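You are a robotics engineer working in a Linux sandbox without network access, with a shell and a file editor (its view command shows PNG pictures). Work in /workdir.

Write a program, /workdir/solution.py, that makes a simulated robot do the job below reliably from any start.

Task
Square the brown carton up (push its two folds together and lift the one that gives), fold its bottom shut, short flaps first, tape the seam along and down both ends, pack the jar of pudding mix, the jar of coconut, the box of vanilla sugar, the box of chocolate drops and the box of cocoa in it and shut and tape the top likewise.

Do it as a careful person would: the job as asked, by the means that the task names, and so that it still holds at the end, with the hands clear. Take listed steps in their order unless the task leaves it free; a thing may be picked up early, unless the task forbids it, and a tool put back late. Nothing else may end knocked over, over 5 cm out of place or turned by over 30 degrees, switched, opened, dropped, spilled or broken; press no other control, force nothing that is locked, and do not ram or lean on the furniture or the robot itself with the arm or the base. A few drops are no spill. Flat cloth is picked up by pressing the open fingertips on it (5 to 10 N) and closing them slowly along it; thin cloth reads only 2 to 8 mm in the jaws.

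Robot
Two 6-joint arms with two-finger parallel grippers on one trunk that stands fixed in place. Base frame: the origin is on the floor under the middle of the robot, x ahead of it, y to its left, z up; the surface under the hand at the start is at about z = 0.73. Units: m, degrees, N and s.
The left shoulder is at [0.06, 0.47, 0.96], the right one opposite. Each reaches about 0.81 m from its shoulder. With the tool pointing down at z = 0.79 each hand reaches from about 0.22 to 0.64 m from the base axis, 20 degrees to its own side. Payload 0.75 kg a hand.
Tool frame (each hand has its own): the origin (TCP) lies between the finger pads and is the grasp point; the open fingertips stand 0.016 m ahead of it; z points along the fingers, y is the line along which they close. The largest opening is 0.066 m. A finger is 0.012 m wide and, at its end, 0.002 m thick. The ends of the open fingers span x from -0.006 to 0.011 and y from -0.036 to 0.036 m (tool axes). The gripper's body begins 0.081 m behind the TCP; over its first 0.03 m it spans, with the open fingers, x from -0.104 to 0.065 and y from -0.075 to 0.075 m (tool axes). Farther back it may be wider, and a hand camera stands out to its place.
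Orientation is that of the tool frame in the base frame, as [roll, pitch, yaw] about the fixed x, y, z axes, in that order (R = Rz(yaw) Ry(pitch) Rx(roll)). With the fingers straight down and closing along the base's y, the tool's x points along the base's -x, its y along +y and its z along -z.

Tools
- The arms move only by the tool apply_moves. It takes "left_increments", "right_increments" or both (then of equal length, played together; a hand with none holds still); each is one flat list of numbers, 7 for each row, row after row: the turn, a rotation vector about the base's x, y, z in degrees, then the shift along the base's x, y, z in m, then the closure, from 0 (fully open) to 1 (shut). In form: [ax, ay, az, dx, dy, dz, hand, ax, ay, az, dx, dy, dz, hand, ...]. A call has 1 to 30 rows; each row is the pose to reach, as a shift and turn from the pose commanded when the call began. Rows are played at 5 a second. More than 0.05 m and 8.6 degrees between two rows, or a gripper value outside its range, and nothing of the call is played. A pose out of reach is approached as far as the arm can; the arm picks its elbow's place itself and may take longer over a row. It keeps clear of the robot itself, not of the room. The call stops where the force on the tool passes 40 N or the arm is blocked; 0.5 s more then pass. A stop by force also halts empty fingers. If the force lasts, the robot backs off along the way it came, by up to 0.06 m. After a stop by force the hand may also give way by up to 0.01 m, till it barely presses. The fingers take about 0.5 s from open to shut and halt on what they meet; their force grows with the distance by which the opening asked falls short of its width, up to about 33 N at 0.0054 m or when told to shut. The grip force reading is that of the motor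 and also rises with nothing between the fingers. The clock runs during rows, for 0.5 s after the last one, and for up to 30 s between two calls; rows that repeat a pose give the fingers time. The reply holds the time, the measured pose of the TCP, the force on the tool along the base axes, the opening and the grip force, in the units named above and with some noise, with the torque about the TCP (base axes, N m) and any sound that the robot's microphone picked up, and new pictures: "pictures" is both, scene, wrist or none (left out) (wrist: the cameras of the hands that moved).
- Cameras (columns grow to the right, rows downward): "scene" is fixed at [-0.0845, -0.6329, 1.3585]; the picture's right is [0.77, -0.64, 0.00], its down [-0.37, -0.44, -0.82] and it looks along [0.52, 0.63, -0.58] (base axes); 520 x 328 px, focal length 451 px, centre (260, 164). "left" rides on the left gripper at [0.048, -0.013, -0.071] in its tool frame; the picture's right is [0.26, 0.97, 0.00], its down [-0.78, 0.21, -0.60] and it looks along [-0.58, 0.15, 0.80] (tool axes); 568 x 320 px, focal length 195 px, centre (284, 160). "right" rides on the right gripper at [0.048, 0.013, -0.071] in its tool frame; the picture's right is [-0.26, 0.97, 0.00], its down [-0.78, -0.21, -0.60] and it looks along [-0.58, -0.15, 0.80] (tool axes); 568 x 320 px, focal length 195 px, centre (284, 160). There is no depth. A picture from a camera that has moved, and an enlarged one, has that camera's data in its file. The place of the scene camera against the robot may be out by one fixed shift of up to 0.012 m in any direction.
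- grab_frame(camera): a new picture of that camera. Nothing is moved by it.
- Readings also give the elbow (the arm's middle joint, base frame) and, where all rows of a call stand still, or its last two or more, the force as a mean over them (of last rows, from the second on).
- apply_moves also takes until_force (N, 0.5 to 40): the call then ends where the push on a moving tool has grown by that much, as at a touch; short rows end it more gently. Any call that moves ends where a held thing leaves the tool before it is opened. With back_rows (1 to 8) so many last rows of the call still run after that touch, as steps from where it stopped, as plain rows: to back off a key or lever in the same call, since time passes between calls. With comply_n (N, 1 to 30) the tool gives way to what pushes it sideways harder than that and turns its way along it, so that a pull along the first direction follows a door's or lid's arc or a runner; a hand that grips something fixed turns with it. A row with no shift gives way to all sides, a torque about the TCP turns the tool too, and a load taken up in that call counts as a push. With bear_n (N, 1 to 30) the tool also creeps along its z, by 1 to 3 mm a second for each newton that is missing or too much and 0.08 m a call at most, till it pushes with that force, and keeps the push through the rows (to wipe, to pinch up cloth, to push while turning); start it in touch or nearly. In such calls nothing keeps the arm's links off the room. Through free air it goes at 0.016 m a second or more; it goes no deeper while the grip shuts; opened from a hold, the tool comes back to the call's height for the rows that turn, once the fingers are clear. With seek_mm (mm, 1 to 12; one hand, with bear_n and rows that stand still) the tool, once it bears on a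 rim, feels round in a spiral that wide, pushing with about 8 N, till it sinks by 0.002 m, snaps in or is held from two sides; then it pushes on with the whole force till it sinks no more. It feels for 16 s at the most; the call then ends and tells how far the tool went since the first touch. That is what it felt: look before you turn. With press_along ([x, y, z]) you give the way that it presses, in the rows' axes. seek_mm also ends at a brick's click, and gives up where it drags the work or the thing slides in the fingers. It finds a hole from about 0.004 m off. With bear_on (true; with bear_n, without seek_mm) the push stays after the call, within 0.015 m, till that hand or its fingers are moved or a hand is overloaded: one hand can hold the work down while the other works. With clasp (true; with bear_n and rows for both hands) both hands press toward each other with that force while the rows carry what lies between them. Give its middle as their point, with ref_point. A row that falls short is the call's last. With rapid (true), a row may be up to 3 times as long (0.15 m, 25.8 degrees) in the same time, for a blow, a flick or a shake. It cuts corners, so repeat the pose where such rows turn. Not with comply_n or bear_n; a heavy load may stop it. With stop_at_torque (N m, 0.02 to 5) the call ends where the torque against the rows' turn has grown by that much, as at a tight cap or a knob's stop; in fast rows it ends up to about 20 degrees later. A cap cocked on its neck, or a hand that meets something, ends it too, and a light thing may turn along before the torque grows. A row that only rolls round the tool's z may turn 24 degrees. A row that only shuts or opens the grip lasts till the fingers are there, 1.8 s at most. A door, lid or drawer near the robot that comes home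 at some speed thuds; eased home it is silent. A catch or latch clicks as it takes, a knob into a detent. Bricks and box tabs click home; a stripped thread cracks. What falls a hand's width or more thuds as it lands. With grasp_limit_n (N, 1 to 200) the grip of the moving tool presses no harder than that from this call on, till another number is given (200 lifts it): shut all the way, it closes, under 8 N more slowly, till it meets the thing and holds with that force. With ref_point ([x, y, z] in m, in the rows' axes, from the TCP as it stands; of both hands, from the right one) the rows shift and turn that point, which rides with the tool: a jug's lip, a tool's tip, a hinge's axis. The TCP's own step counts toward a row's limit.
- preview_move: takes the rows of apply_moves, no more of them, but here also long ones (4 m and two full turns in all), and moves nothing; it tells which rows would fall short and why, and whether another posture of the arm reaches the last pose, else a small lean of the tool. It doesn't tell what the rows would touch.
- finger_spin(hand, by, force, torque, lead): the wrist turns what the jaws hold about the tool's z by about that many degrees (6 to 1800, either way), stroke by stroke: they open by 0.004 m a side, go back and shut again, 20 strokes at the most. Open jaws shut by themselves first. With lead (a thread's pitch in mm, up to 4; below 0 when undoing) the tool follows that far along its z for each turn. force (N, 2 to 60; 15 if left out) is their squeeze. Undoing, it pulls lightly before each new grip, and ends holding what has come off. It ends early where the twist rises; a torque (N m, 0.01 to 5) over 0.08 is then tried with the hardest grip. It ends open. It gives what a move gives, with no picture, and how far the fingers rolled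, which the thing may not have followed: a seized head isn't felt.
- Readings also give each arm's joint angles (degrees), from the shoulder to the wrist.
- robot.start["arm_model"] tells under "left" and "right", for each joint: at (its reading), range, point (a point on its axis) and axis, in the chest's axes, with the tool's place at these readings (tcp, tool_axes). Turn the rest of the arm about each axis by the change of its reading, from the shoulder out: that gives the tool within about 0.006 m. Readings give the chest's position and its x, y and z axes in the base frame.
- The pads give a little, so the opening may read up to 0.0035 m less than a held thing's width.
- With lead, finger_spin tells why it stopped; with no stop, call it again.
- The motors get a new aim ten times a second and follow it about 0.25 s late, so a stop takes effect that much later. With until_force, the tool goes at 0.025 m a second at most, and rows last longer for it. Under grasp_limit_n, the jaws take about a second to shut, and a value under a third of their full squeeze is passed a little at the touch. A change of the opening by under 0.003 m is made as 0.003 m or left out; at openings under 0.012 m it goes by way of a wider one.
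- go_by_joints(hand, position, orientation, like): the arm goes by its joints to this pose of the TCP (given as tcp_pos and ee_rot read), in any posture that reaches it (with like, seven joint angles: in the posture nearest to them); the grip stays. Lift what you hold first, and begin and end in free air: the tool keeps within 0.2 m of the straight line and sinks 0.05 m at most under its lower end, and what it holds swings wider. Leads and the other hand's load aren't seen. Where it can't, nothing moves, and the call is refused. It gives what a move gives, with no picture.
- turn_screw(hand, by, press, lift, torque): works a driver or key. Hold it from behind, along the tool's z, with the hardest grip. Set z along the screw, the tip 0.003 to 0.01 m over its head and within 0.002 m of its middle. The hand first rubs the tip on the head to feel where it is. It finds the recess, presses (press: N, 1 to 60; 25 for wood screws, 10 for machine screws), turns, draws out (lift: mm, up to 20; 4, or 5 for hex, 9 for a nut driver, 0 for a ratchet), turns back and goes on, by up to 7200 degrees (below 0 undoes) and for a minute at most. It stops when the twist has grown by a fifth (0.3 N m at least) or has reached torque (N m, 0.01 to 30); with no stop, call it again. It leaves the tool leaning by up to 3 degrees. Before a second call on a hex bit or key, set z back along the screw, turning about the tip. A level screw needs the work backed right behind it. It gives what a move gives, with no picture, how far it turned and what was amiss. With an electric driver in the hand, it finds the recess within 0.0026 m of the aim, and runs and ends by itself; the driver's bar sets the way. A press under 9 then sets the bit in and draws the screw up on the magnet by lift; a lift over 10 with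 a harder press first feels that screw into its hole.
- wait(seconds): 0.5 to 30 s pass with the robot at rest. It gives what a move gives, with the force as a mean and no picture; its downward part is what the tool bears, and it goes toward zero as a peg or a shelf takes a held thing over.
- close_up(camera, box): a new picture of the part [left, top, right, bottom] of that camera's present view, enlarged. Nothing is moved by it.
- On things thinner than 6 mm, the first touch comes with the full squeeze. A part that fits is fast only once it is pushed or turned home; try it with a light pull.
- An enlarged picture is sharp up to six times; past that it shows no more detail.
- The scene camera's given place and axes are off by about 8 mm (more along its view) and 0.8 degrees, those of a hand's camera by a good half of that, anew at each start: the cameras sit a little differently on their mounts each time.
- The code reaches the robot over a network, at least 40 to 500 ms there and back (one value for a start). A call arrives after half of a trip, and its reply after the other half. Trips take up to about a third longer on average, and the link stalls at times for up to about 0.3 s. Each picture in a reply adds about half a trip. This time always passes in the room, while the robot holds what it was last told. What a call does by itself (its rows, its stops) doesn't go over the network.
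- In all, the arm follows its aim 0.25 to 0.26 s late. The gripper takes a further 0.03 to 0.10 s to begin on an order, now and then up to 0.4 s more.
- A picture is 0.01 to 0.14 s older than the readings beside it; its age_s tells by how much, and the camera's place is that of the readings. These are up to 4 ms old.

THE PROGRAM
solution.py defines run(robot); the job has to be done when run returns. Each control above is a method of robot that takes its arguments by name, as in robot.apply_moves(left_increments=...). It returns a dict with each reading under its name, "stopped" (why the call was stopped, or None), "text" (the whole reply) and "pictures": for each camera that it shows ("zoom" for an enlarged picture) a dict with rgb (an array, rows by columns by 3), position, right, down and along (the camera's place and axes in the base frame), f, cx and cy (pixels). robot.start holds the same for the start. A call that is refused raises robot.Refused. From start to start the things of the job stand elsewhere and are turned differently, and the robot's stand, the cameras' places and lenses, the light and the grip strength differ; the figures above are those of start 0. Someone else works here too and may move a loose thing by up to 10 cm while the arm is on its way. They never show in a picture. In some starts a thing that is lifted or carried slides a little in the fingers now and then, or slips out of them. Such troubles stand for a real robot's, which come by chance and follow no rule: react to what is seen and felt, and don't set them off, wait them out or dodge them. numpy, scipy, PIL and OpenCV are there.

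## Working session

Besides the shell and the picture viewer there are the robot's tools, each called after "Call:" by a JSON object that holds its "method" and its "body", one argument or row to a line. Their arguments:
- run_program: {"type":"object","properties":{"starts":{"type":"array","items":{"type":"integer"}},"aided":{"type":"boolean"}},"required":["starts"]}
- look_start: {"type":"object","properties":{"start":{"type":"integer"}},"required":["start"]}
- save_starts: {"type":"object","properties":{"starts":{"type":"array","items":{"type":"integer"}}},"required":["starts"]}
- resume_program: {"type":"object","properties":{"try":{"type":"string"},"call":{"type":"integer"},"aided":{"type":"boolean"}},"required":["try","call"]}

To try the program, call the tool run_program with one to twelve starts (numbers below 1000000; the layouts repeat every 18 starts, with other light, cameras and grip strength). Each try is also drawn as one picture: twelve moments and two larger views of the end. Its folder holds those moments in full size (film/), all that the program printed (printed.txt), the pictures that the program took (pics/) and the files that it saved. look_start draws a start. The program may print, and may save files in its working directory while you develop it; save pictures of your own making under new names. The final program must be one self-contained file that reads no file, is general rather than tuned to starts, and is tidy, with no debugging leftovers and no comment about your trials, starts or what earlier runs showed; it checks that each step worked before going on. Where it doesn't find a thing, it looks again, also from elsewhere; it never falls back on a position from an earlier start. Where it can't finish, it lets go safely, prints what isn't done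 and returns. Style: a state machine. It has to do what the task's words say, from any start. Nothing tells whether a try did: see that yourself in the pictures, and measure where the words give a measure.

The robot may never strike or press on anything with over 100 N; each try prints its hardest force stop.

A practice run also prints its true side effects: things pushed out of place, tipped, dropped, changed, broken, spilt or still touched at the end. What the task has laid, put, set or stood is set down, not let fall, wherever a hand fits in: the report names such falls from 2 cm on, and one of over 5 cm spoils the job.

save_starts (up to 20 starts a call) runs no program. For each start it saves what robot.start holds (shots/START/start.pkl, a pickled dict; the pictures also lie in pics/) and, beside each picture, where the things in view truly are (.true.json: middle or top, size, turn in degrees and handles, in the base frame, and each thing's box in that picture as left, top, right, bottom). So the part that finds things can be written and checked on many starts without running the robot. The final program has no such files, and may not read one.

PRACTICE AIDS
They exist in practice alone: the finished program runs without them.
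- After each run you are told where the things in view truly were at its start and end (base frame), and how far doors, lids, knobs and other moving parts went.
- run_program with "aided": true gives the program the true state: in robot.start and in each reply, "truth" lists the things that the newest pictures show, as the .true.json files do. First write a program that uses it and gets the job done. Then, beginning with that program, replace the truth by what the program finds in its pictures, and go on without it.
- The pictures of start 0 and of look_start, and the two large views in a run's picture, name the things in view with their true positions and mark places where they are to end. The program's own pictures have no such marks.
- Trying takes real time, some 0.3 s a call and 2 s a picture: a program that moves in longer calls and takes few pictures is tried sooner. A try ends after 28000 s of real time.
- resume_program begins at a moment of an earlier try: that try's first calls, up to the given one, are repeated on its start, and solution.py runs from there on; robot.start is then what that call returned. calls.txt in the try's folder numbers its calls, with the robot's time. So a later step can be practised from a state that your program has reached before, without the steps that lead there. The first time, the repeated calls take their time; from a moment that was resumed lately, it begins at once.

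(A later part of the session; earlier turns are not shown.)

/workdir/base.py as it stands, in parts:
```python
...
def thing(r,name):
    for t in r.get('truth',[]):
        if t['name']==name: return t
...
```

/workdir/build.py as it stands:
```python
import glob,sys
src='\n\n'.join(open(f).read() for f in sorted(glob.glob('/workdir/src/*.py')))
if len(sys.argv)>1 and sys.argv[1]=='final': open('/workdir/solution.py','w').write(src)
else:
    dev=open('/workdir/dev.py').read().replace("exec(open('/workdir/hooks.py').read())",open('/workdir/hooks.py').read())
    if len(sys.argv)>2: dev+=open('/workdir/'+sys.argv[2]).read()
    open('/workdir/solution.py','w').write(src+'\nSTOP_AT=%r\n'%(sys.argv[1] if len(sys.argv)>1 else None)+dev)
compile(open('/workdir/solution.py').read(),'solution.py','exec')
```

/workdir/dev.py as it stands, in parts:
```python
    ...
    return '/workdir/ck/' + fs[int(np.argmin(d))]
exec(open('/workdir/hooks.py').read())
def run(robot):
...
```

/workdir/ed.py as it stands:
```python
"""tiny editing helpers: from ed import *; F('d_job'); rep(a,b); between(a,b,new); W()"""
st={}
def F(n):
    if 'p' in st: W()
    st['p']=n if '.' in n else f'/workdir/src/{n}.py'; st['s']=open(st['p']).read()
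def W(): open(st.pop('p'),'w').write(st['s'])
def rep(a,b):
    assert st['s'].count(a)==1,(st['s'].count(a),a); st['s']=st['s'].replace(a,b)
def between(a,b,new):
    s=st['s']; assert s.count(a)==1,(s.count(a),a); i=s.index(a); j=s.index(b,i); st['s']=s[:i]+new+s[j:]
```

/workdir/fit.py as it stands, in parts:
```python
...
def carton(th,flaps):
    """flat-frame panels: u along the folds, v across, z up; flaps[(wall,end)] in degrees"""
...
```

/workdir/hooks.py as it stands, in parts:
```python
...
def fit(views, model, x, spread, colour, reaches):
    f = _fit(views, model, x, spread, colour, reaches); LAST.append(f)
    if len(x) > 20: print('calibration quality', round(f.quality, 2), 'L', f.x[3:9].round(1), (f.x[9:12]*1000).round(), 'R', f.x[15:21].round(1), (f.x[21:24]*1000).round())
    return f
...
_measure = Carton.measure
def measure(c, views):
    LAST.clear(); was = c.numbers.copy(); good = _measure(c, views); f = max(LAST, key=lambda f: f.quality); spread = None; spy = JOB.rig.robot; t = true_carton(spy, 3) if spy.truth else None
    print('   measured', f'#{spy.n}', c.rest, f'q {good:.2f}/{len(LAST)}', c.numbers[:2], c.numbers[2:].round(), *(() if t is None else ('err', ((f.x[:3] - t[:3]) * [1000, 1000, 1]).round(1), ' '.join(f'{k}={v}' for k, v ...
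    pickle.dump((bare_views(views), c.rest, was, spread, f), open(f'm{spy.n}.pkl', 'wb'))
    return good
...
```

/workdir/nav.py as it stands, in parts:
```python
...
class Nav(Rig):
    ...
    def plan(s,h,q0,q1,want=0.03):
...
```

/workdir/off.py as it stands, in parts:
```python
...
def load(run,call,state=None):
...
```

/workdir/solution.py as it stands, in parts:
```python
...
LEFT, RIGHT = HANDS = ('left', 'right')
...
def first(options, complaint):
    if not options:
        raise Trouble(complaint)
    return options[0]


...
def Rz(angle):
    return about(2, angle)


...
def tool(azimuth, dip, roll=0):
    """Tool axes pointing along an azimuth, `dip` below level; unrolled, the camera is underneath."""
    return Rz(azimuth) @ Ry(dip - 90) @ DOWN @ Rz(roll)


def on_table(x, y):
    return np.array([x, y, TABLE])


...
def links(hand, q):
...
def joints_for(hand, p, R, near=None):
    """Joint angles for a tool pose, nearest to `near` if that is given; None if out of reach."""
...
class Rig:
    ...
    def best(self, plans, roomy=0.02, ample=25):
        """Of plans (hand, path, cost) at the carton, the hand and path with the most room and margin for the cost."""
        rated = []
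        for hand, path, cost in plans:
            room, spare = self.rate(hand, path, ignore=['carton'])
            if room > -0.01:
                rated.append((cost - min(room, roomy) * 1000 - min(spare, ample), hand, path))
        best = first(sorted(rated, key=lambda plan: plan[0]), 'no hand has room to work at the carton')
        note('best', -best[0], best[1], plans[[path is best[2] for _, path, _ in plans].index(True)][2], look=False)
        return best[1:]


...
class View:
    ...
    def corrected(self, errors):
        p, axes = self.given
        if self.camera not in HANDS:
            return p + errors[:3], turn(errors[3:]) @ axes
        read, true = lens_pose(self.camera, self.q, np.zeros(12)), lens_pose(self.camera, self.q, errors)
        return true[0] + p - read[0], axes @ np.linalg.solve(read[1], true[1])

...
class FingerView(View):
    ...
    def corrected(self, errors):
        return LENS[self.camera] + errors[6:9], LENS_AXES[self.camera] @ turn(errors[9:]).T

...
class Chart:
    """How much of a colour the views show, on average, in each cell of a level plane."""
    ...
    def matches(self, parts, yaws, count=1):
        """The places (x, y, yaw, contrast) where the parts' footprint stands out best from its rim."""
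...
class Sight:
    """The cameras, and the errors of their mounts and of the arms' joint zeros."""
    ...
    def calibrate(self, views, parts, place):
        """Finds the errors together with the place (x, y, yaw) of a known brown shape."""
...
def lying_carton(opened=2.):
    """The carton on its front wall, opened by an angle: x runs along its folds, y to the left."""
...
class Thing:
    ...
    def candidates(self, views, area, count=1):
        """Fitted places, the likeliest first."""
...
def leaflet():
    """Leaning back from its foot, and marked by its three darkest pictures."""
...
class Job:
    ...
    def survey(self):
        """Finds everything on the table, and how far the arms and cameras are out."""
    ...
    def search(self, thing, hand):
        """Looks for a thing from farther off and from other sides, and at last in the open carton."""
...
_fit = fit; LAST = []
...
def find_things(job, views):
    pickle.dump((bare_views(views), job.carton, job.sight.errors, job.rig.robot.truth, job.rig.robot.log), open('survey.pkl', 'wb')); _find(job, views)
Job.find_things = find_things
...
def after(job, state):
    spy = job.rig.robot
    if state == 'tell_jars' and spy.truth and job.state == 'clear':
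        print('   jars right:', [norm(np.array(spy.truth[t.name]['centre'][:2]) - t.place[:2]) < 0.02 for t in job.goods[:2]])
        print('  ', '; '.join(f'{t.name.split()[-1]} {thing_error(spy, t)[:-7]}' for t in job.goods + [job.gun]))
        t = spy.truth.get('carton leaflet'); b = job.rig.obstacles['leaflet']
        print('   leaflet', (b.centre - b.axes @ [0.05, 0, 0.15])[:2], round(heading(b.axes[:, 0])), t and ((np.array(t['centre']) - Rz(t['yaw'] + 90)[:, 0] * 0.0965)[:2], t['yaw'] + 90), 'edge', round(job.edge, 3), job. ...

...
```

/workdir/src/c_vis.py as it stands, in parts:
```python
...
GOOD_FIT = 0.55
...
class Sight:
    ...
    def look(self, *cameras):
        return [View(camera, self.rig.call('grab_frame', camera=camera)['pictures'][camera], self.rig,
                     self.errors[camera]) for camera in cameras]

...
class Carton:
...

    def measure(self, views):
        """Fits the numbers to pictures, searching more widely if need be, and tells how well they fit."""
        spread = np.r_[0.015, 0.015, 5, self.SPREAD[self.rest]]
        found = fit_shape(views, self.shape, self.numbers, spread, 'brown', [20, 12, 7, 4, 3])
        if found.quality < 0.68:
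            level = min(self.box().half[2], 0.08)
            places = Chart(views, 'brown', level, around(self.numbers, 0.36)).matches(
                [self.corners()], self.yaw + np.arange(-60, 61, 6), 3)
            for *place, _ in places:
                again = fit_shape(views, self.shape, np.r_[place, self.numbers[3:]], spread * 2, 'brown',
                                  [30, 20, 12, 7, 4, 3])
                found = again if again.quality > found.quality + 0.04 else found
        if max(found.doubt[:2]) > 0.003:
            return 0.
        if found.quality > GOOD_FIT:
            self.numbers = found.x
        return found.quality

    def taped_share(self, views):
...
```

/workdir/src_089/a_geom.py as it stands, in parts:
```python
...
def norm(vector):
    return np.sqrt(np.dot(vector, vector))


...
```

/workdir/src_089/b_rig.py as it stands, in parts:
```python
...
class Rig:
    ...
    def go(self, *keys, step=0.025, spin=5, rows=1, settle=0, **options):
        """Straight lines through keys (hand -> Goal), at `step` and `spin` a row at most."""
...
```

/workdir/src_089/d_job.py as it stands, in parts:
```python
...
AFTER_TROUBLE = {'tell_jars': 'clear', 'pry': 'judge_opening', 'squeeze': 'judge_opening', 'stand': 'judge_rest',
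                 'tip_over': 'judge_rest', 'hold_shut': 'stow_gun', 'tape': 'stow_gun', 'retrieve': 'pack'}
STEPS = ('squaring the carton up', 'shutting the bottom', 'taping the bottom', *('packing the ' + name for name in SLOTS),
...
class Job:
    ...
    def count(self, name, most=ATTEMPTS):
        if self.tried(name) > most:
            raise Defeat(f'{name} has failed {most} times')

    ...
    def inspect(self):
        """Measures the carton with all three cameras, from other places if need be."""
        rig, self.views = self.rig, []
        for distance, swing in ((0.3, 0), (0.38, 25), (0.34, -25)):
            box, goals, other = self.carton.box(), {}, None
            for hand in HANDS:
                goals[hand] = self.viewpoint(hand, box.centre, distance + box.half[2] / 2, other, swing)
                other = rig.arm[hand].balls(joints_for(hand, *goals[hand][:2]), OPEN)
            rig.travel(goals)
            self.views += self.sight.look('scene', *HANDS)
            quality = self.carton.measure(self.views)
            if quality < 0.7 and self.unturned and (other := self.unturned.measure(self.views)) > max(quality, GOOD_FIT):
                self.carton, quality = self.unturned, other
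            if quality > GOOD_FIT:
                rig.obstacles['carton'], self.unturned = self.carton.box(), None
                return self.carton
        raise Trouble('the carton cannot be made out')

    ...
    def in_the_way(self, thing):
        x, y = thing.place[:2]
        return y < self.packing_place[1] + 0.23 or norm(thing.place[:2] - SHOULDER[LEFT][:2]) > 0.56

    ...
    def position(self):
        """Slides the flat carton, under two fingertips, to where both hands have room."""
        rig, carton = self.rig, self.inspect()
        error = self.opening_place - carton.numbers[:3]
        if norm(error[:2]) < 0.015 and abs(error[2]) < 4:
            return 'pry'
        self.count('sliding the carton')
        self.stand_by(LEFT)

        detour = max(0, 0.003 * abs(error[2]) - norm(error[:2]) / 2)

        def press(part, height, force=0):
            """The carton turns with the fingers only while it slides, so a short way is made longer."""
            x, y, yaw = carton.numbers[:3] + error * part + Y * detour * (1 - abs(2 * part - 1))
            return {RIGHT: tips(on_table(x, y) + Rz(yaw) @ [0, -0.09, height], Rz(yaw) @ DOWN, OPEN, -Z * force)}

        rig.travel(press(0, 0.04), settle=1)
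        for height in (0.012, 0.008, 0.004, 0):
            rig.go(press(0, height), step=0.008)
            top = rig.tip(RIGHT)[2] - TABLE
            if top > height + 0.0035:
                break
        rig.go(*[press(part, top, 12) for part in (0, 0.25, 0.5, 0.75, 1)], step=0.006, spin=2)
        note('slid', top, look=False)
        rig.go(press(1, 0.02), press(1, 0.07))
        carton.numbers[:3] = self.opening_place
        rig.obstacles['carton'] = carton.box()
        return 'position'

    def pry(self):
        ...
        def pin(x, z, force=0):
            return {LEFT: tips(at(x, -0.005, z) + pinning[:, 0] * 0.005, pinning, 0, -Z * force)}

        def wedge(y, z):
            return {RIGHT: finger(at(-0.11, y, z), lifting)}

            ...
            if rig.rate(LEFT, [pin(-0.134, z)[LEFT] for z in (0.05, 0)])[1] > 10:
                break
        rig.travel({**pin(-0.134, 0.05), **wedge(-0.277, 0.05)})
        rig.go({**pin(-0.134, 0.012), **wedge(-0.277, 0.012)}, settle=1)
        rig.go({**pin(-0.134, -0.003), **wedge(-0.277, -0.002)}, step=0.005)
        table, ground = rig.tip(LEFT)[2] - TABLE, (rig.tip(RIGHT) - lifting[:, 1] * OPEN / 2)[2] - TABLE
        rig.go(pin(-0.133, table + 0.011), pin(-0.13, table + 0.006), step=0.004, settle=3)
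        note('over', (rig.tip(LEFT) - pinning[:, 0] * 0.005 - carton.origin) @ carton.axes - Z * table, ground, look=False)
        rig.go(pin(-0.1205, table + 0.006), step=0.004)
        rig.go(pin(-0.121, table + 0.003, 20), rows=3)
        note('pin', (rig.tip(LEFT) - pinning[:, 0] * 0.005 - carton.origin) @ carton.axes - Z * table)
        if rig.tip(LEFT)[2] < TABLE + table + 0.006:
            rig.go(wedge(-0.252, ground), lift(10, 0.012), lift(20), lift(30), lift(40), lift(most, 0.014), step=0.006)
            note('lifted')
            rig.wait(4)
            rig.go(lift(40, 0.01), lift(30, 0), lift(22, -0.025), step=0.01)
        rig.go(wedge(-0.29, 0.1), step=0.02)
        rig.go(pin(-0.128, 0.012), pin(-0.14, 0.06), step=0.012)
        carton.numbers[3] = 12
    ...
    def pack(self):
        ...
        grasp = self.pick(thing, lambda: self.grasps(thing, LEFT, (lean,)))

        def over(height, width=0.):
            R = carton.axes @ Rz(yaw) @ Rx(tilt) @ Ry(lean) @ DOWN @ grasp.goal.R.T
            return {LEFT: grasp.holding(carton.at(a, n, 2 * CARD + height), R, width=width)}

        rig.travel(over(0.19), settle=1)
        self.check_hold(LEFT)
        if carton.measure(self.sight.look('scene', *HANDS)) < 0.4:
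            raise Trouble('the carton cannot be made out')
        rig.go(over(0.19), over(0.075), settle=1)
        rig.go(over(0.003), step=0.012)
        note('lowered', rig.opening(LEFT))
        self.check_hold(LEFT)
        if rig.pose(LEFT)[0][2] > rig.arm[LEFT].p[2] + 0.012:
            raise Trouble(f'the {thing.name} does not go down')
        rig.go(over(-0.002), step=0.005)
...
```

```bash
cd /workdir && cat > t_ed.py <<'EOF'
from ed import *
F('d_job')
rep("""        rig.go(pin(-0.1205, table + 0.006), step=0.004)
        rig.go(pin(-0.121, table + 0.003, 20), rows=3)
""","""        strip = -0.1195 + 0.0015 * self.tries.get(('prying', 0), 0)
        rig.go({**pin(strip, table + 0.006), **wedge(-0.277, ground - 0.001)}, step=0.004)
        rig.go(pin(strip - 0.0005, table + 0.003, 20), rows=3)
""")
rep("self.count('sliding the carton')","self.count('sliding the carton', 9)")
rep("""        for distance, swing in ((0.3, 0), (0.38, 25), (0.34, -25)):""","""        for distance, swing, enough in ((0.3, 0, GOOD_FIT), (0.38, 25, 0.5), (0.34, -25, 0.42)):""")
rep("""            quality = self.carton.measure(self.views)
            if quality < 0.7 and self.unturned and (other := self.unturned.measure(self.views)) > max(quality, GOOD_FIT):
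                self.carton, quality = self.unturned, other
            if quality > GOOD_FIT:
""","""            quality = self.carton.measure(self.views, enough)
            if quality < 0.7 and self.unturned and (rival := self.unturned.measure(self.views)) > quality:
                self.carton, quality = self.unturned, rival
            if quality:
""")
rep("""        if carton.measure(self.sight.look('scene', *HANDS)) < 0.4:""","""        if not carton.measure(self.sight.look('scene', *HANDS), 0.3):""")
rep("""'tape': 'stow_gun', 'retrieve': 'pack'}""","""'tape': 'stow_gun', 'pack': 'splay', 'retrieve': 'splay'}""")
W()
F('c_vis')
rep('''    def measure(self, views):
        """Fits the numbers to pictures, searching more widely if need be, and tells how well they fit."""''',
'''    def measure(self, views, enough=GOOD_FIT):
        """Fits the numbers to pictures, searching more widely if need be, and tells how well they fit; 0 if too badly.

        A quality of `enough` will do where the fit only bears out the known place.
        """''')
rep("""        if max(found.doubt[:2]) > 0.003:
            return 0.
        if found.quality > GOOD_FIT:
            self.numbers = found.x
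        return found.quality
""","""        stays = norm((found.x - self.numbers)[:2]) < 0.015
        if max(found.doubt[:2]) > 0.003 or found.quality < (enough if stays else GOOD_FIT):
            return 0.
        self.numbers = found.x
        return found.quality
""")
W()
EOF
python t_ed.py && sed -i 's/^def measure(c, views):/def measure(c, views, *more):/; s/good = _measure(c, views);/good = _measure(c, views, *more);/; s/f.q {good:.2f}\/{len(LAST)}., c.numbers/f"q {f.quality:.2f}{"" if good else "NO"}\/{len(LAST)}", c.numbers/' hooks.py && sed -i "s/open(f'm{spy.n}.pkl', 'wb')/open(f'm{spy.n}{\"\" if good else \"x\"}.pkl', 'wb')/" hooks.py && grep -n "measured" hooks.py | cut -c1-200 && python build.py None && grep -n "def blind" -A25 off.py | head -40
```

```text
66:    print('   measured', f'#{spy.n}', c.rest, f"q {f.quality:.2f}{"" if good else "NO"}/{len(LAST)}", c.numbers[:2], c.numbers[2:].round(), *(() if t is None else ('err', ((f.x[:3] - t[:3]) * [1000
24:def blind():
25-    S.Job.sees=lambda *a:True; S.Carton.measure=lambda *a:True; S.Job.check_hold=lambda *a:None; S.Job.check_flat=lambda *a:None
26-def trace(hand):
27-    row=S.Arm.row; T=[]
28-    def r(a,q):
29-        if a.hand==hand: T.append(q.copy())
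30-        return row(a,q)
31-    S.Arm.row=r; return T
```

```bash
cd /workdir && cat > t74.py <<'EOF'
import pickle,sys,glob,numpy as np,types
import solution as S
from solution import *
S.fit=lambda *a:(S.LAST.append(S._fit(*a)),S.LAST[-1])[1]
for f in sorted(sum([glob.glob(f'runs/{r}_start*/survey.pkl') for r in sys.argv[1:]],[])):
    views,carton,errors,truth,log=pickle.load(open(f,'rb'))
    for v in views: v.pose=v.corrected(np.zeros(12 if v.camera in HANDS else 6))
    rig=types.SimpleNamespace(arm={h:types.SimpleNamespace(rezero=lambda z:None) for h in HANDS}); s=Sight(rig); flat=lying_carton()
    place,=Chart(views[:3],'brown',0.005,(0.1,0.75,-0.7,0.3)).matches([np.vstack(flat)],range(-48,49,4))
    x=s.calibrate(views,flat,place); q=S.LAST[-1].quality; o=[]
    for h,(p,R) in ((LEFT,(on_table(*x[:2])+[-0.12,0,0.01],tool(-70,48))),(RIGHT,(on_table(*x[:2])+[-0.11,-0.27,0.01],tool(90,52)))):
        qq=joints_for(h,p,R); o.append(((links(h,qq+s.errors[h][:6]-errors[h][:6]).p-p-np.r_[(x-carton.numbers[:3])[:2],0])*1000).round(1))
    foot=leaflet().candidates(views,(x[0]+0.17,0.95,x[1]-0.6,x[1]+0.4),5)[0]; t=truth.get('carton leaflet')
    import re; oq=re.search(r'calibration quality ([\d.]+)',open(f.replace('survey.pkl','log.txt')).read())[1]
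    print(f[5:16],oq,'-> %.2f'%q,*o,'leaflet q %.2f'%foot.quality,t and ((foot.x[:2]-(np.array(t['centre'])-Rz(t['yaw']+90)[:,0]*0.0965)[:2])*1000).round())
EOF
time python t74.py 089 082 2>&1 | tr -s ' ' | head -30
```

```text
082_start19 0.84 -> 0.84 [ 0. -0. -0.1] [-0.3 0.5 -0.1] leaflet q 0.74 [ 7. -2.]
082_start21 0.78 -> 0.78 [-0. 0.1 0.1] [-0.3 0.2 -0.1] leaflet q 0.60 [ 2. -11.]
082_start24 0.83 -> 0.84 [ 0.1 -0.2 0. ] [ 0.2 -0.2 -0.3] leaflet q 0.76 None
Traceback (most recent call last):
 File "/workdir/t74.py", line 12, in <module>
 qq=joints_for(h,p,R); o.append(((links(h,qq+s.errors[h][:6]-errors[h][:6]).p-p-np.r_[(x-carton.numbers[:3])[:2],0])*1000).round(1))
 ~~^~~~~~~~~~~~~~~~
TypeError: unsupported operand type(s) for +: 'NoneType' and 'float'
real	0m11.057s
user	0m13.613s
sys	0m0.179s
```

```bash
cd /workdir && sed -i 's/((LEFT,(on_table(\*x\[:2\])+\[-0.12,0,0.01\]/((LEFT,(on_table(0.43,-0.12)+[-0.12,0,0.01]/; s/(RIGHT,(on_table(\*x\[:2\])+/(RIGHT,(on_table(0.43,-0.12)+/' t74.py && time python t74.py 089 082 2>&1 | tr -s ' ' | head -30
```

```text
082_start19 0.84 -> 0.84 [ 0.1 -0. -0.1] [-0.5 -0.1 -0.3] leaflet q 0.74 [ 7. -2.]
082_start21 0.78 -> 0.78 [-0. 0. 0.1] [-0.3 0.2 -0.2] leaflet q 0.60 [ 2. -11.]
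082_start24 0.83 -> 0.84 [ 0.1 -0.2 0.1] [ 0.2 -0.2 -0.2] leaflet q 0.76 None
082_start25 0.8 -> 0.81 [ 0.1 -0.4 -0.3] [-0. -0.2 -0.1] leaflet q 0.64 None
082_start27 0.85 -> 0.85 [ 0. 0. -0.] [0. 0. 0.] leaflet q 0.73 [-3. -9.]
082_start28 0.81 -> 0.80 [-0. 0. 0.] [-0. 0.2 0.1] leaflet q 0.71 None
082_start29 0.82 -> 0.82 [ 0. -0. 0.] [-0.1 -0.1 -0.1] leaflet q 0.60 [-3. -6.]
082_start30 0.83 -> 0.83 [ 0.1 -0. -0.3] [-0.3 -0.1 -0.3] leaflet q 0.73 None
082_start31 0.81 -> 0.81 [ 0.1 -0.2 -0.1] [-0.1 -0.1 -0.4] leaflet q 0.67 None
082_start32 0.83 -> 0.83 [ 0. -0. 0.] [-0. -0.1 0.1] leaflet q 0.73 [-4. -1.]
082_start34 0.82 -> 0.83 [-0. -0. -0.] [-0.3 -0.1 -0.1] leaflet q 0.54 None
082_start35 0.82 -> 0.83 [-0. 0.1 -0. ] [0. 0.3 0.1] leaflet q 0.53 [ 1. -6.]
089_start36 0.83 -> 0.83 [-0. 0.1 0.1] [ 0. -0. -0.] leaflet q 0.75 [3. 0.]
089_start38 0.87 -> 0.88 [-0.1 -0. -0.1] [-0.5 -0.5 -0.3] leaflet q 0.74 [ 3. -5.]
089_start40 0.8 -> 0.80 [-0.2 -0.3 -0.1] [-0.6 -2. -0.4] leaflet q 0.79 [-3. -5.]
089_start41 0.78 -> 0.78 [-0.1 -0.1 -0.3] [-0.6 0.7 -0.5] leaflet q 0.75 [1. 8.]
089_start42 0.85 -> 0.85 [ 0. -0.4 -0. ] [ 0.3 -0.6 -0.4] leaflet q 0.73 None
089_start43 0.81 -> 0.83 [-0.2 -0. 0.1] [-1.1 -1. -1.4] leaflet q 0.60 [ 11. -10.]
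089_start44 0.81 -> 0.80 [-0. -0. -0.] [-0.2 -0.2 0. ] leaflet q 0.63 None
089_start46 0.75 -> 0.74 [-2.3 -2.2 0.8] [-2.8 -3.6 -0.8] leaflet q 0.79 [7. 1.]
089_start48 0.82 -> 0.82 [-0. 0. 0.1] [0.1 0. 0. ] leaflet q 0.72 [ -1. -12.]
089_start49 0.83 -> 0.84 [ 0.1 -0.2 -0.1] [-0.2 -0.1 -0.8] leaflet q 0.68 None
089_start51 0.81 -> 0.80 [ 0. 0.1 -0. ] [0. 0. 0.1] leaflet q 0.63 [ 1. -5.]
089_start53 0.83 -> 0.84 [ 0.3 -0.1 -0.4] [ 0.2 -0. -0.2] leaflet q 0.58 [-0. -8.]
real	1m8.987s
user	1m25.458s
sys	0m0.257s
```

```bash
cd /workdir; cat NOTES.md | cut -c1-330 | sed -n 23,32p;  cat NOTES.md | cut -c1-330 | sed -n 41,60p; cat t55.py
```

```text
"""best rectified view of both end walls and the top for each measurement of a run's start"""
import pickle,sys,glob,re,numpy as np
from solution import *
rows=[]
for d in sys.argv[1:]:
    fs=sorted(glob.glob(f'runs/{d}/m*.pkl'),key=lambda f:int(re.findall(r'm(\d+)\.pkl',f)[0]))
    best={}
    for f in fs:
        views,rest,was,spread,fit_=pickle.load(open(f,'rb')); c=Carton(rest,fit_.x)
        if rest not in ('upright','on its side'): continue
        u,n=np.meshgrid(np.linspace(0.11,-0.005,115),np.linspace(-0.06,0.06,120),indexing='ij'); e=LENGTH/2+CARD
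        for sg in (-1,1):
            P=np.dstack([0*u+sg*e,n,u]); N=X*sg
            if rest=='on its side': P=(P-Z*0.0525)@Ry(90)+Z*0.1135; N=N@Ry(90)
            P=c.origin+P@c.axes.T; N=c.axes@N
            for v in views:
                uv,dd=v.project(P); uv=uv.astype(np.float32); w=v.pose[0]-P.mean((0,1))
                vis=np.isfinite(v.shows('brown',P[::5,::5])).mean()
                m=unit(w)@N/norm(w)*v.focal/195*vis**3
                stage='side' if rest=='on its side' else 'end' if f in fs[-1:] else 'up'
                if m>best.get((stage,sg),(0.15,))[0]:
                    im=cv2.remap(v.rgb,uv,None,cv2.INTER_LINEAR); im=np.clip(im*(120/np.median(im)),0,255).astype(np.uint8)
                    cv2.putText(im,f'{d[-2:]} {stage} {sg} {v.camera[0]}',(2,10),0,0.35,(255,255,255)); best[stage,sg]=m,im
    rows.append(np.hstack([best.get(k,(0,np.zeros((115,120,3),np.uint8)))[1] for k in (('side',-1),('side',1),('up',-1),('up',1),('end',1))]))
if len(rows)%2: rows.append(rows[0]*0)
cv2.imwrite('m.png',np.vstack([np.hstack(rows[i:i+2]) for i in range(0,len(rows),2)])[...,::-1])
```

```bash
cd /workdir; python t55.py 089_start36 089_start38 089_start40 089_start41 089_start42 089_start44 089_start46 089_start48 089_start49 089_start51 089_start53 2>&1 | head
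```

```text
(no output)
```

View /workdir/m.png

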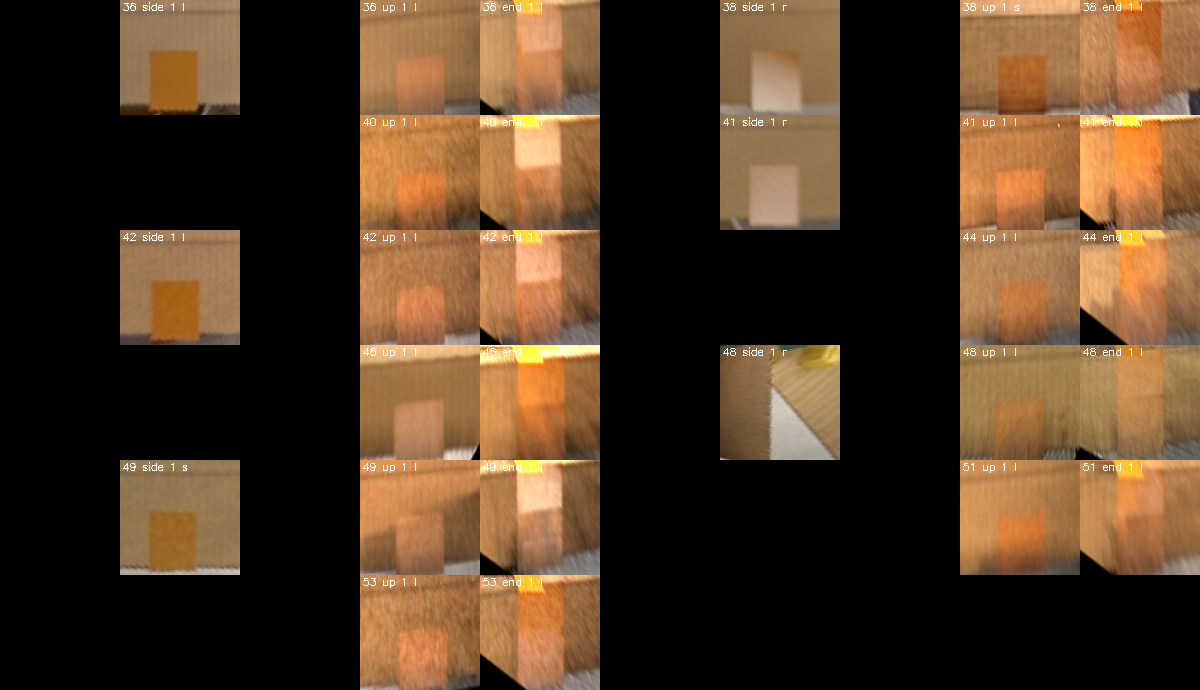

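```bash
cd /workdir && cat > build.py <<'EOF'
import glob,re,sys
src='\n\n'.join(open(f).read() for f in sorted(glob.glob('/workdir/src/*.py')))
if len(sys.argv)>1 and sys.argv[1]=='final':
    src=re.sub(r'(?m)^ *(note|packed|faulted|found_note)\(.*\)\n','',src)
    src=src.replace("""        best = first(sorted(rated, key=lambda plan: plan[0]), 'no hand has room to work at the carton')
        return best[1:]""","""        return first(sorted(rated, key=lambda plan: plan[0]), 'no hand has room to work at the carton')[1:]""")
    open('/workdir/solution.py','w').write(src)
else:
    dev=open('/workdir/dev.py').read().replace("exec(open('/workdir/hooks.py').read())",open('/workdir/hooks.py').read())
    if len(sys.argv)>2: dev+=open('/workdir/'+sys.argv[2]).read()
    open('/workdir/solution.py','w').write(src+'\nSTOP_AT=%r\n'%(sys.argv[1] if len(sys.argv)>1 else None)+dev)
compile(open('/workdir/solution.py').read(),'solution.py','exec')
EOF
python build.py final && grep -nE "note|packed\(|faulted|truth|open\(|pickle" solution.py; wc solution.py; awk 'length>130' solution.py | wc -l; awk 'length>120' solution.py | wc -l; python -m pyflakes solution.py 2>&1 | head; cat src/z_run.py; cat > t75.py <<'EOF'
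import ast,re,builtins
s=open('solution.py').read(); t=ast.parse(s)
names=[n.id for n in ast.walk(t) if isinstance(n,ast.Name) and isinstance(n.ctx,ast.Load)]+[n.attr for n in ast.walk(t) if isinstance(n,ast.Attribute) and isinstance(n.ctx,ast.Load)]+[n.value for n in ast.walk(t) if isinstance(n,ast.Constant) and isinstance(n.value,str)]
defs=[n.name for n in ast.walk(t) if isinstance(n,(ast.FunctionDef,ast.ClassDef))]+[x.id for n in t.body if isinstance(n,ast.Assign) for g in n.targets for x in ast.walk(g) if isinstance(x,ast.Name)]
print('unused',[d for d in defs if d not in names and not d.startswith('__')])
for f in ast.walk(t):
    if isinstance(f,ast.FunctionDef):
        st={n.id for n in ast.walk(f) if isinstance(n,ast.Name) and isinstance(n.ctx,ast.Store)}|{a.arg for a in f.args.args}; ld={n.id for n in ast.walk(f) if isinstance(n,ast.Name) and isinstance(n.ctx,ast.Load)}
        if st-ld-{'_','self'}: print(f.name,st-ld-{'_','self'})
known=set(dir(builtins))|set(defs)|{n.id for n in ast.walk(t) if isinstance(n,ast.Name) and isinstance(n.ctx,ast.Store)}|{a.arg for a in ast.walk(t) if isinstance(a,ast.arg)}|{(a.asname or a.name) for a in ast.walk(t) if isinstance(a,ast.alias)}|{h.name for h in ast.walk(t) if isinstance(h,ast.ExceptHandler)}
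print('undefined',{n.id for n in ast.walk(t) if isinstance(n,ast.Name)}-known)
EOF
python t75.py
```

```text
2159:        waiting = self.unpacked()
2188:    def unpacked(self):
2193:        rig, waiting = self.rig, self.unpacked()
  2215  13491 110403 solution.py
6
33
python3.13: No module named pyflakes
def run(robot):
    Job(robot).run()
unused []
score {'colour'}
in_the_way {'x'}
undefined set()
```

```bash
cd /workdir && cat > t_ed.py <<'EOF'
from ed import *
F('d_job')
rep("""        x, y = thing.place[:2]
        return y < self.packing_place[1] + 0.23""","""        return thing.place[1] < self.packing_place[1] + 0.23""")
W()
EOF
python t_ed.py && python build.py None && python t52.py 089_start36 2>&1 | tail -22 | cut -c1-110; python build.py final
```

```text
fetch_gun | 249 | 10 | moves | 1:hold_shut: list index out of rangex3 | 2:hold_shut: list index out of rangex3
hold_shut | 263 | 3 | moves
tape | 272 | 36 | moves
stow_gun | 309 | 8 | moves
judge_tape | 317 | 3 | moves
tip_over | 323 | 7 | moves
judge_rest | 332 | 3 | moves
stand | 338 | 12 | moves
judge_rest | 350 | 2 | moves
splay | 355 | 6 | moves
splay | 366 | 2 | moves
pack | 371 | 16 | moves
fold_shorts | 487 | 10 | moves
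fold_shorts | 500 | 7 | moves
fold_longs | 513 | 9 | moves
fold_longs | 526 | 14 | moves
fetch_gun | 550 | 9 | moves | 1:hold_shut: list index out of rangex3 | 2:hold_shut: list index out of rangex3 
hold_shut | 562 | 3 | moves
tape | 571 | 36 | moves
stow_gun | 608 | 8 | moves
judge_tape | 616 | 2 | moves | 1:The carton is packed, shut and taped.x1
finish | 621 | 3 | moves | 1:The carton is packed, shut and taped.x1 | 2:The carton is packed, shut and taped.
```

Call:
{"method": "run_program", "body": {
  "starts": [108,109,110,111,113,115,117,118,119,121,122,124]
}}

```text
start 108: the program ran to its end; ended at 1045 s after 556 calls; force stops 0; side effects: none; picture: runs/090_start108/film.png
truly, at the start (base frame, m): brown carton middle [0.425, -0.115, 0.732], turned -90.0 degrees; jar of pudding mix middle [0.321, 0.073, 0.763], turned -173.0 degrees; brown carton inside top [0.38, -0.115, 0.808], turned -90.0 degrees; jar of coconut middle [0.484, 0.299, 0.763], turned 58.0 degrees; box of vanilla sugar middle [0.42, 0.051, 0.748], turned 165.0 degrees; box of chocolate drops middle [0.613, 0.134, 0.749], turned -14.0 degrees; box of cocoa middle [0.597, -0.011, 0.761], turned 145.0 degrees; brown carton back bottom flap middle [0.336, -0.265, 0.741], turned to 0.0 degrees (shut 90.0, open 0.0); brown carton front bottom flap middle [0.336, -0.115, 0.732], turned to 0.0 degrees (shut 90.0, open 0.0); brown carton left bottom flap middle [0.34, -0.08, 0.738], turned to 0.0 degrees (shut 90.0, open 0.0); brown carton back wall middle [0.425, -0.265, 0.741], turned to 178.0 degrees (shut 90.0, open 0.0); brown carton left wall middle [0.425, -0.08, 0.738], turned to 2.0 degrees (shut 90.0, open 0.0); brown carton left top flap middle [0.51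, -0.08, 0.738], turned to 0.0 degrees (shut 90.0, open 0.0); brown carton back top flap middle [0.514, -0.265, 0.741], turned to 0.0 degrees (shut 90.0, open 0.0); brown carton front top flap middle [0.514, -0.115, 0.732], turned to 0.0 degrees (shut 90.0, open 0.0)
truly, at the end (base frame, m): brown carton middle [0.376, -0.199, 0.782], turned 147.0 degrees; red tape gun middle [0.461, -0.534, 0.759], turned 9.0 degrees; brown carton front top flap middle [0.397, -0.167, 0.833], turned to 90.2 degrees (shut 90.0, open 0.0); brown carton left top flap middle [0.477, -0.174, 0.829], turned to 90.0 degrees (shut 90.0, open 0.0); brown carton left wall middle [0.51, -0.194, 0.782], turned to 87.7 degrees (shut 90.0, open 0.0); brown carton right top flap middle [0.355, -0.092, 0.829], turned to 90.0 degrees (shut 90.0, open 0.0); brown carton back top flap middle [0.434, -0.099, 0.833], turned to 90.3 degrees (shut 90.0, open 0.0); brown carton right wall middle [0.322, -0.072, 0.782], turned to 87.7 degrees (shut 90.0, open 0.0); brown carton back wall middle [0.455, -0.067, 0.782], turned to 92.3 degrees (shut 90.0, open 0.0)
truly, parts that move: brown carton back bottom flap turns from 90 (shut) to 0 (open) degrees: 0 at the start, -8.3 to 90.4 on the way, 90 at the end; brown carton front bottom flap turns from 90 (shut) to 0 (open) degrees: 0 at the start, -3 to 90.4 on the way, 90 at the end; brown carton left bottom flap turns from 90 (shut) to 0 (open) degrees: 0 at the start, -7.7 to 132.6 on the way, 89.7 at the end; brown carton back wall turns from 90 (shut) to 0 (open) degrees: 178 at the start, 45 to 178 on the way, 92.3 at the end; brown carton left wall turns from 90 (shut) to 0 (open) degrees: 2 at the start, 2 to 135 on the way, 87.7 at the end;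 brown carton left top flap turns from 90 (shut) to 0 (open) degrees: 0 at the start, -5.2 to 110.1 on the way, 90 at the end; brown carton back top flap turns from 90 (shut) to 0 (open) degrees: 0 at the start, -76.7 to 90.6 on the way, 90.3 at the end; brown carton front top flap turns from 90 (shut) to 0 (open) degrees: 0 at the start, -75.5 to 90.3 on the way, 90.2 at the end
pack: stopped in row 8 (left hand): the held thing left the tool; the commanded pose is now the measured one
The carton is packed, shut and taped.

start 109: the program ran to its end; ended at 1164 s after 574 calls; force stops 0; side effects: none; picture: runs/090_start109/film.png
truly, at the start (base frame, m): brown carton middle [0.348, -0.221, 0.732], turned -76.0 degrees; jar of pudding mix middle [0.57, 0.091, 0.763], turned -45.0 degrees; brown carton inside top [0.305, -0.232, 0.808], turned -76.0 degrees; jar of coconut middle [0.331, 0.013, 0.763], turned 103.0 degrees; box of vanilla sugar middle [0.553, -0.076, 0.748], turned 114.0 degrees; box of chocolate drops middle [0.441, 0.024, 0.749], turned -95.0 degrees; box of cocoa middle [0.309, 0.091, 0.761], turned -104.0 degrees; brown carton back wall middle [0.385, -0.367, 0.741], turned to 178.0 degrees (shut 90.0, open 0.0); brown carton back top flap middle [0.471, -0.345, 0.741], turned to 0.0 degrees (shut 90.0, open 0.0); brown carton back bottom flap middle [0.299, -0.389, 0.741], turned to 0.0 degrees (shut 90.0, open 0.0); brown carton left wall middle [0.339, -0.187, 0.738], turned to 2.0 degrees (shut 90.0, open 0.0); brown carton front top flap middle [0.434, -0.199, 0.732], turned to 0.0 degrees (shut 90.0, open 0.0); brown carton left top flap middle [0.421, -0.166, 0.738], turned to 0.0 degrees (shut 90.0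, open 0.0); brown carton front bottom flap middle [0.262, -0.243, 0.732], turned to 0.0 degrees (shut 90.0, open 0.0); brown carton left bottom flap middle [0.257, -0.208, 0.738], turned to 0.0 degrees (shut 90.0, open 0.0); red tape gun middle [0.408, -0.64, 0.759], turned -5.0 degrees
truly, at the end (base frame, m): brown carton middle [0.37, -0.198, 0.782], turned 146.0 degrees; jar of pudding mix middle [0.457, -0.209, 0.77], turned 166.0 degrees; jar of coconut middle [0.488, -0.139, 0.77], turned 60.0 degrees; box of cocoa middle [0.425, -0.107, 0.764], turned 15.0 degrees; brown carton front top flap middle [0.391, -0.166, 0.833], turned to 90.2 degrees (shut 90.0, open 0.0); brown carton left top flap middle [0.471, -0.174, 0.829], turned to 90.0 degrees (shut 90.0, open 0.0); red tape gun middle [0.404, -0.688, 0.759], turned 28.0 degrees; brown carton left wall middle [0.503, -0.194, 0.782], turned to 87.8 degrees (shut 90.0, open 0.0); brown carton right top flap middle [0.35, -0.09, 0.829], turned to 90.0 degrees (shut 90.0, open 0.0); brown carton back top flap middle [0.429, -0.098, 0.833], turned to 90.3 degrees (shut 90.0, open 0.0); brown carton left bottom flap middle [0.471, -0.174, 0.735], turned to 89.7 degrees (shut 90.0, open 0.0); carton leaflet middle [0.728, -0.344, 0.863], turned -97.0 degrees; brown carton back wall middle [0.45, -0.067, 0.782], turned to 92.2 degrees (shut 90.0, open 0.0)
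truly, parts that move: brown carton back wall turns from 90 (shut) to 0 (open) degrees: 178 at the start, 45 to 178 on the way, 92.2 at the end; brown carton back top flap turns from 90 (shut) to 0 (open) degrees: 0 at the start, -74.9 to 90.5 on the way, 90.3 at the end; brown carton back bottom flap turns from 90 (shut) to 0 (open) degrees: 0 at the start, -8.6 to 90.5 on the way, 90 at the end; brown carton left wall turns from 90 (shut) to 0 (open) degrees: 2 at the start, 2 to 135 on the way, 87.8 at the end; brown carton front top flap turns from 90 (shut) to 0 (open) degrees: 0 at the start, -75.3 to 90.3 on the way, 90.2 at the end; brown carton left top flap turns from 90 (shut) to 0 (open) degrees: 0 at the start, -5.3 to 109.9 on the way, 90 at the end; brown carton front bottom flap turns from 90 (shut) to 0 (open) degrees: 0 at the start, -3.3 to 90.4 on the way, 90 at the end; brown carton left bottom flap turns from 90 (shut) to 0 (open) degrees: 0 at the start, -7.8 to 132.2 on the way, 89.7 at the end
stow_gun: stopped in row 30 (right hand): the held thing left the tool; the commanded pose is now the measured one
recover: the right hand finds no place to look from
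stow_gun: the tape gun cannot be grasped
stow_gun: the tape gun cannot be grasped
stow_gun: the tape gun cannot be grasped
stow_gun: the tape gun cannot be grasped
stow_gun: the tape gun cannot be grasped
Not done: taping the top

start 110: the program ran to its end; ended at 1084 s after 581 calls; force stops 0; side effects: none; picture: runs/090_start110/film.png
truly, at the start (base frame, m): brown carton middle [0.475, -0.065, 0.732], turned -90.0 degrees; jar of pudding mix middle [0.364, 0.154, 0.763], turned 10.0 degrees; brown carton inside top [0.43, -0.065, 0.808], turned -90.0 degrees; jar of coconut middle [0.508, 0.354, 0.763], turned 98.0 degrees; box of vanilla sugar middle [0.673, 0.207, 0.748], turned -110.0 degrees; box of chocolate drops middle [0.559, 0.189, 0.749], turned 48.0 degrees; box of cocoa middle [0.37, 0.32, 0.761], turned -13.0 degrees; brown carton left bottom flap middle [0.39, -0.03, 0.738], turned to 0.0 degrees (shut 90.0, open 0.0); brown carton front bottom flap middle [0.386, -0.065, 0.732], turned to 0.0 degrees (shut 90.0, open 0.0); brown carton back bottom flap middle [0.386, -0.215, 0.741], turned to 0.0 degrees (shut 90.0, open 0.0); brown carton left wall middle [0.475, -0.03, 0.738], turned to 2.0 degrees (shut 90.0, open 0.0); brown carton back wall middle [0.475, -0.215, 0.741], turned to 178.0 degrees (shut 90.0, open 0.0); brown carton left top flap middle [0.56, -0.03, 0.738], turned to 0.0 degrees (shut 90.0, open 0.0); brown carton front top flap middle [0.564, -0.065, 0.732], turned to 0.0 degrees (shut 90.0, open 0.0)
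truly, at the end (base frame, m): brown carton middle [0.382, -0.2, 0.782], turned 149.0 degrees; red tape gun middle [0.51, -0.484, 0.759], turned 9.0 degrees; brown carton front top flap middle [0.402, -0.168, 0.833], turned to 90.2 degrees (shut 90.0, open 0.0); brown carton left top flap middle [0.482, -0.173, 0.829], turned to 90.0 degrees (shut 90.0, open 0.0); brown carton left wall middle [0.515, -0.192, 0.782], turned to 88.3 degrees (shut 90.0, open 0.0); brown carton right top flap middle [0.358, -0.094, 0.829], turned to 90.0 degrees (shut 90.0, open 0.0); brown carton back top flap middle [0.438, -0.099, 0.833], turned to 90.3 degrees (shut 90.0, open 0.0); brown carton right wall middle [0.325, -0.075, 0.782], turned to 88.3 degrees (shut 90.0, open 0.0); brown carton back wall middle [0.458, -0.067, 0.782], turned to 91.7 degrees (shut 90.0, open 0.0)
truly, parts that move: brown carton left bottom flap turns from 90 (shut) to 0 (open) degrees: 0 at the start, -6.4 to 131.8 on the way, 89.7 at the end; brown carton front bottom flap turns from 90 (shut) to 0 (open) degrees: 0 at the start, -5.6 to 90.3 on the way, 90 at the end; brown carton back bottom flap turns from 90 (shut) to 0 (open) degrees: 0 at the start, -9.2 to 90.6 on the way, 90 at the end; brown carton left wall turns from 90 (shut) to 0 (open) degrees: 2 at the start, 2 to 135 on the way, 88.3 at the end; brown carton back wall turns from 90 (shut) to 0 (open) degrees: 178 at the start, 45 to 178 on the way, 91.7 at the end; brown carton left top flap turns from 90 (shut) to 0 (open) degrees: 0 at the start, -5.2 to 110.5 on the way, 90 at the end; brown carton front top flap turns from 90 (shut) to 0 (open) degrees: 0 at the start, -78.4 to 90.3 on the way, 90.2 at the end; brown carton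 back top flap turns from 90 (shut) to 0 (open) degrees: 0 at the start, -76.3 to 90.7 on the way, 90.3 at the end
The carton is packed, shut and taped.

start 111: the program ran to its end; ended at 1164 s after 530 calls; force stops 0; side effects: none; picture: runs/090_start111/film.png
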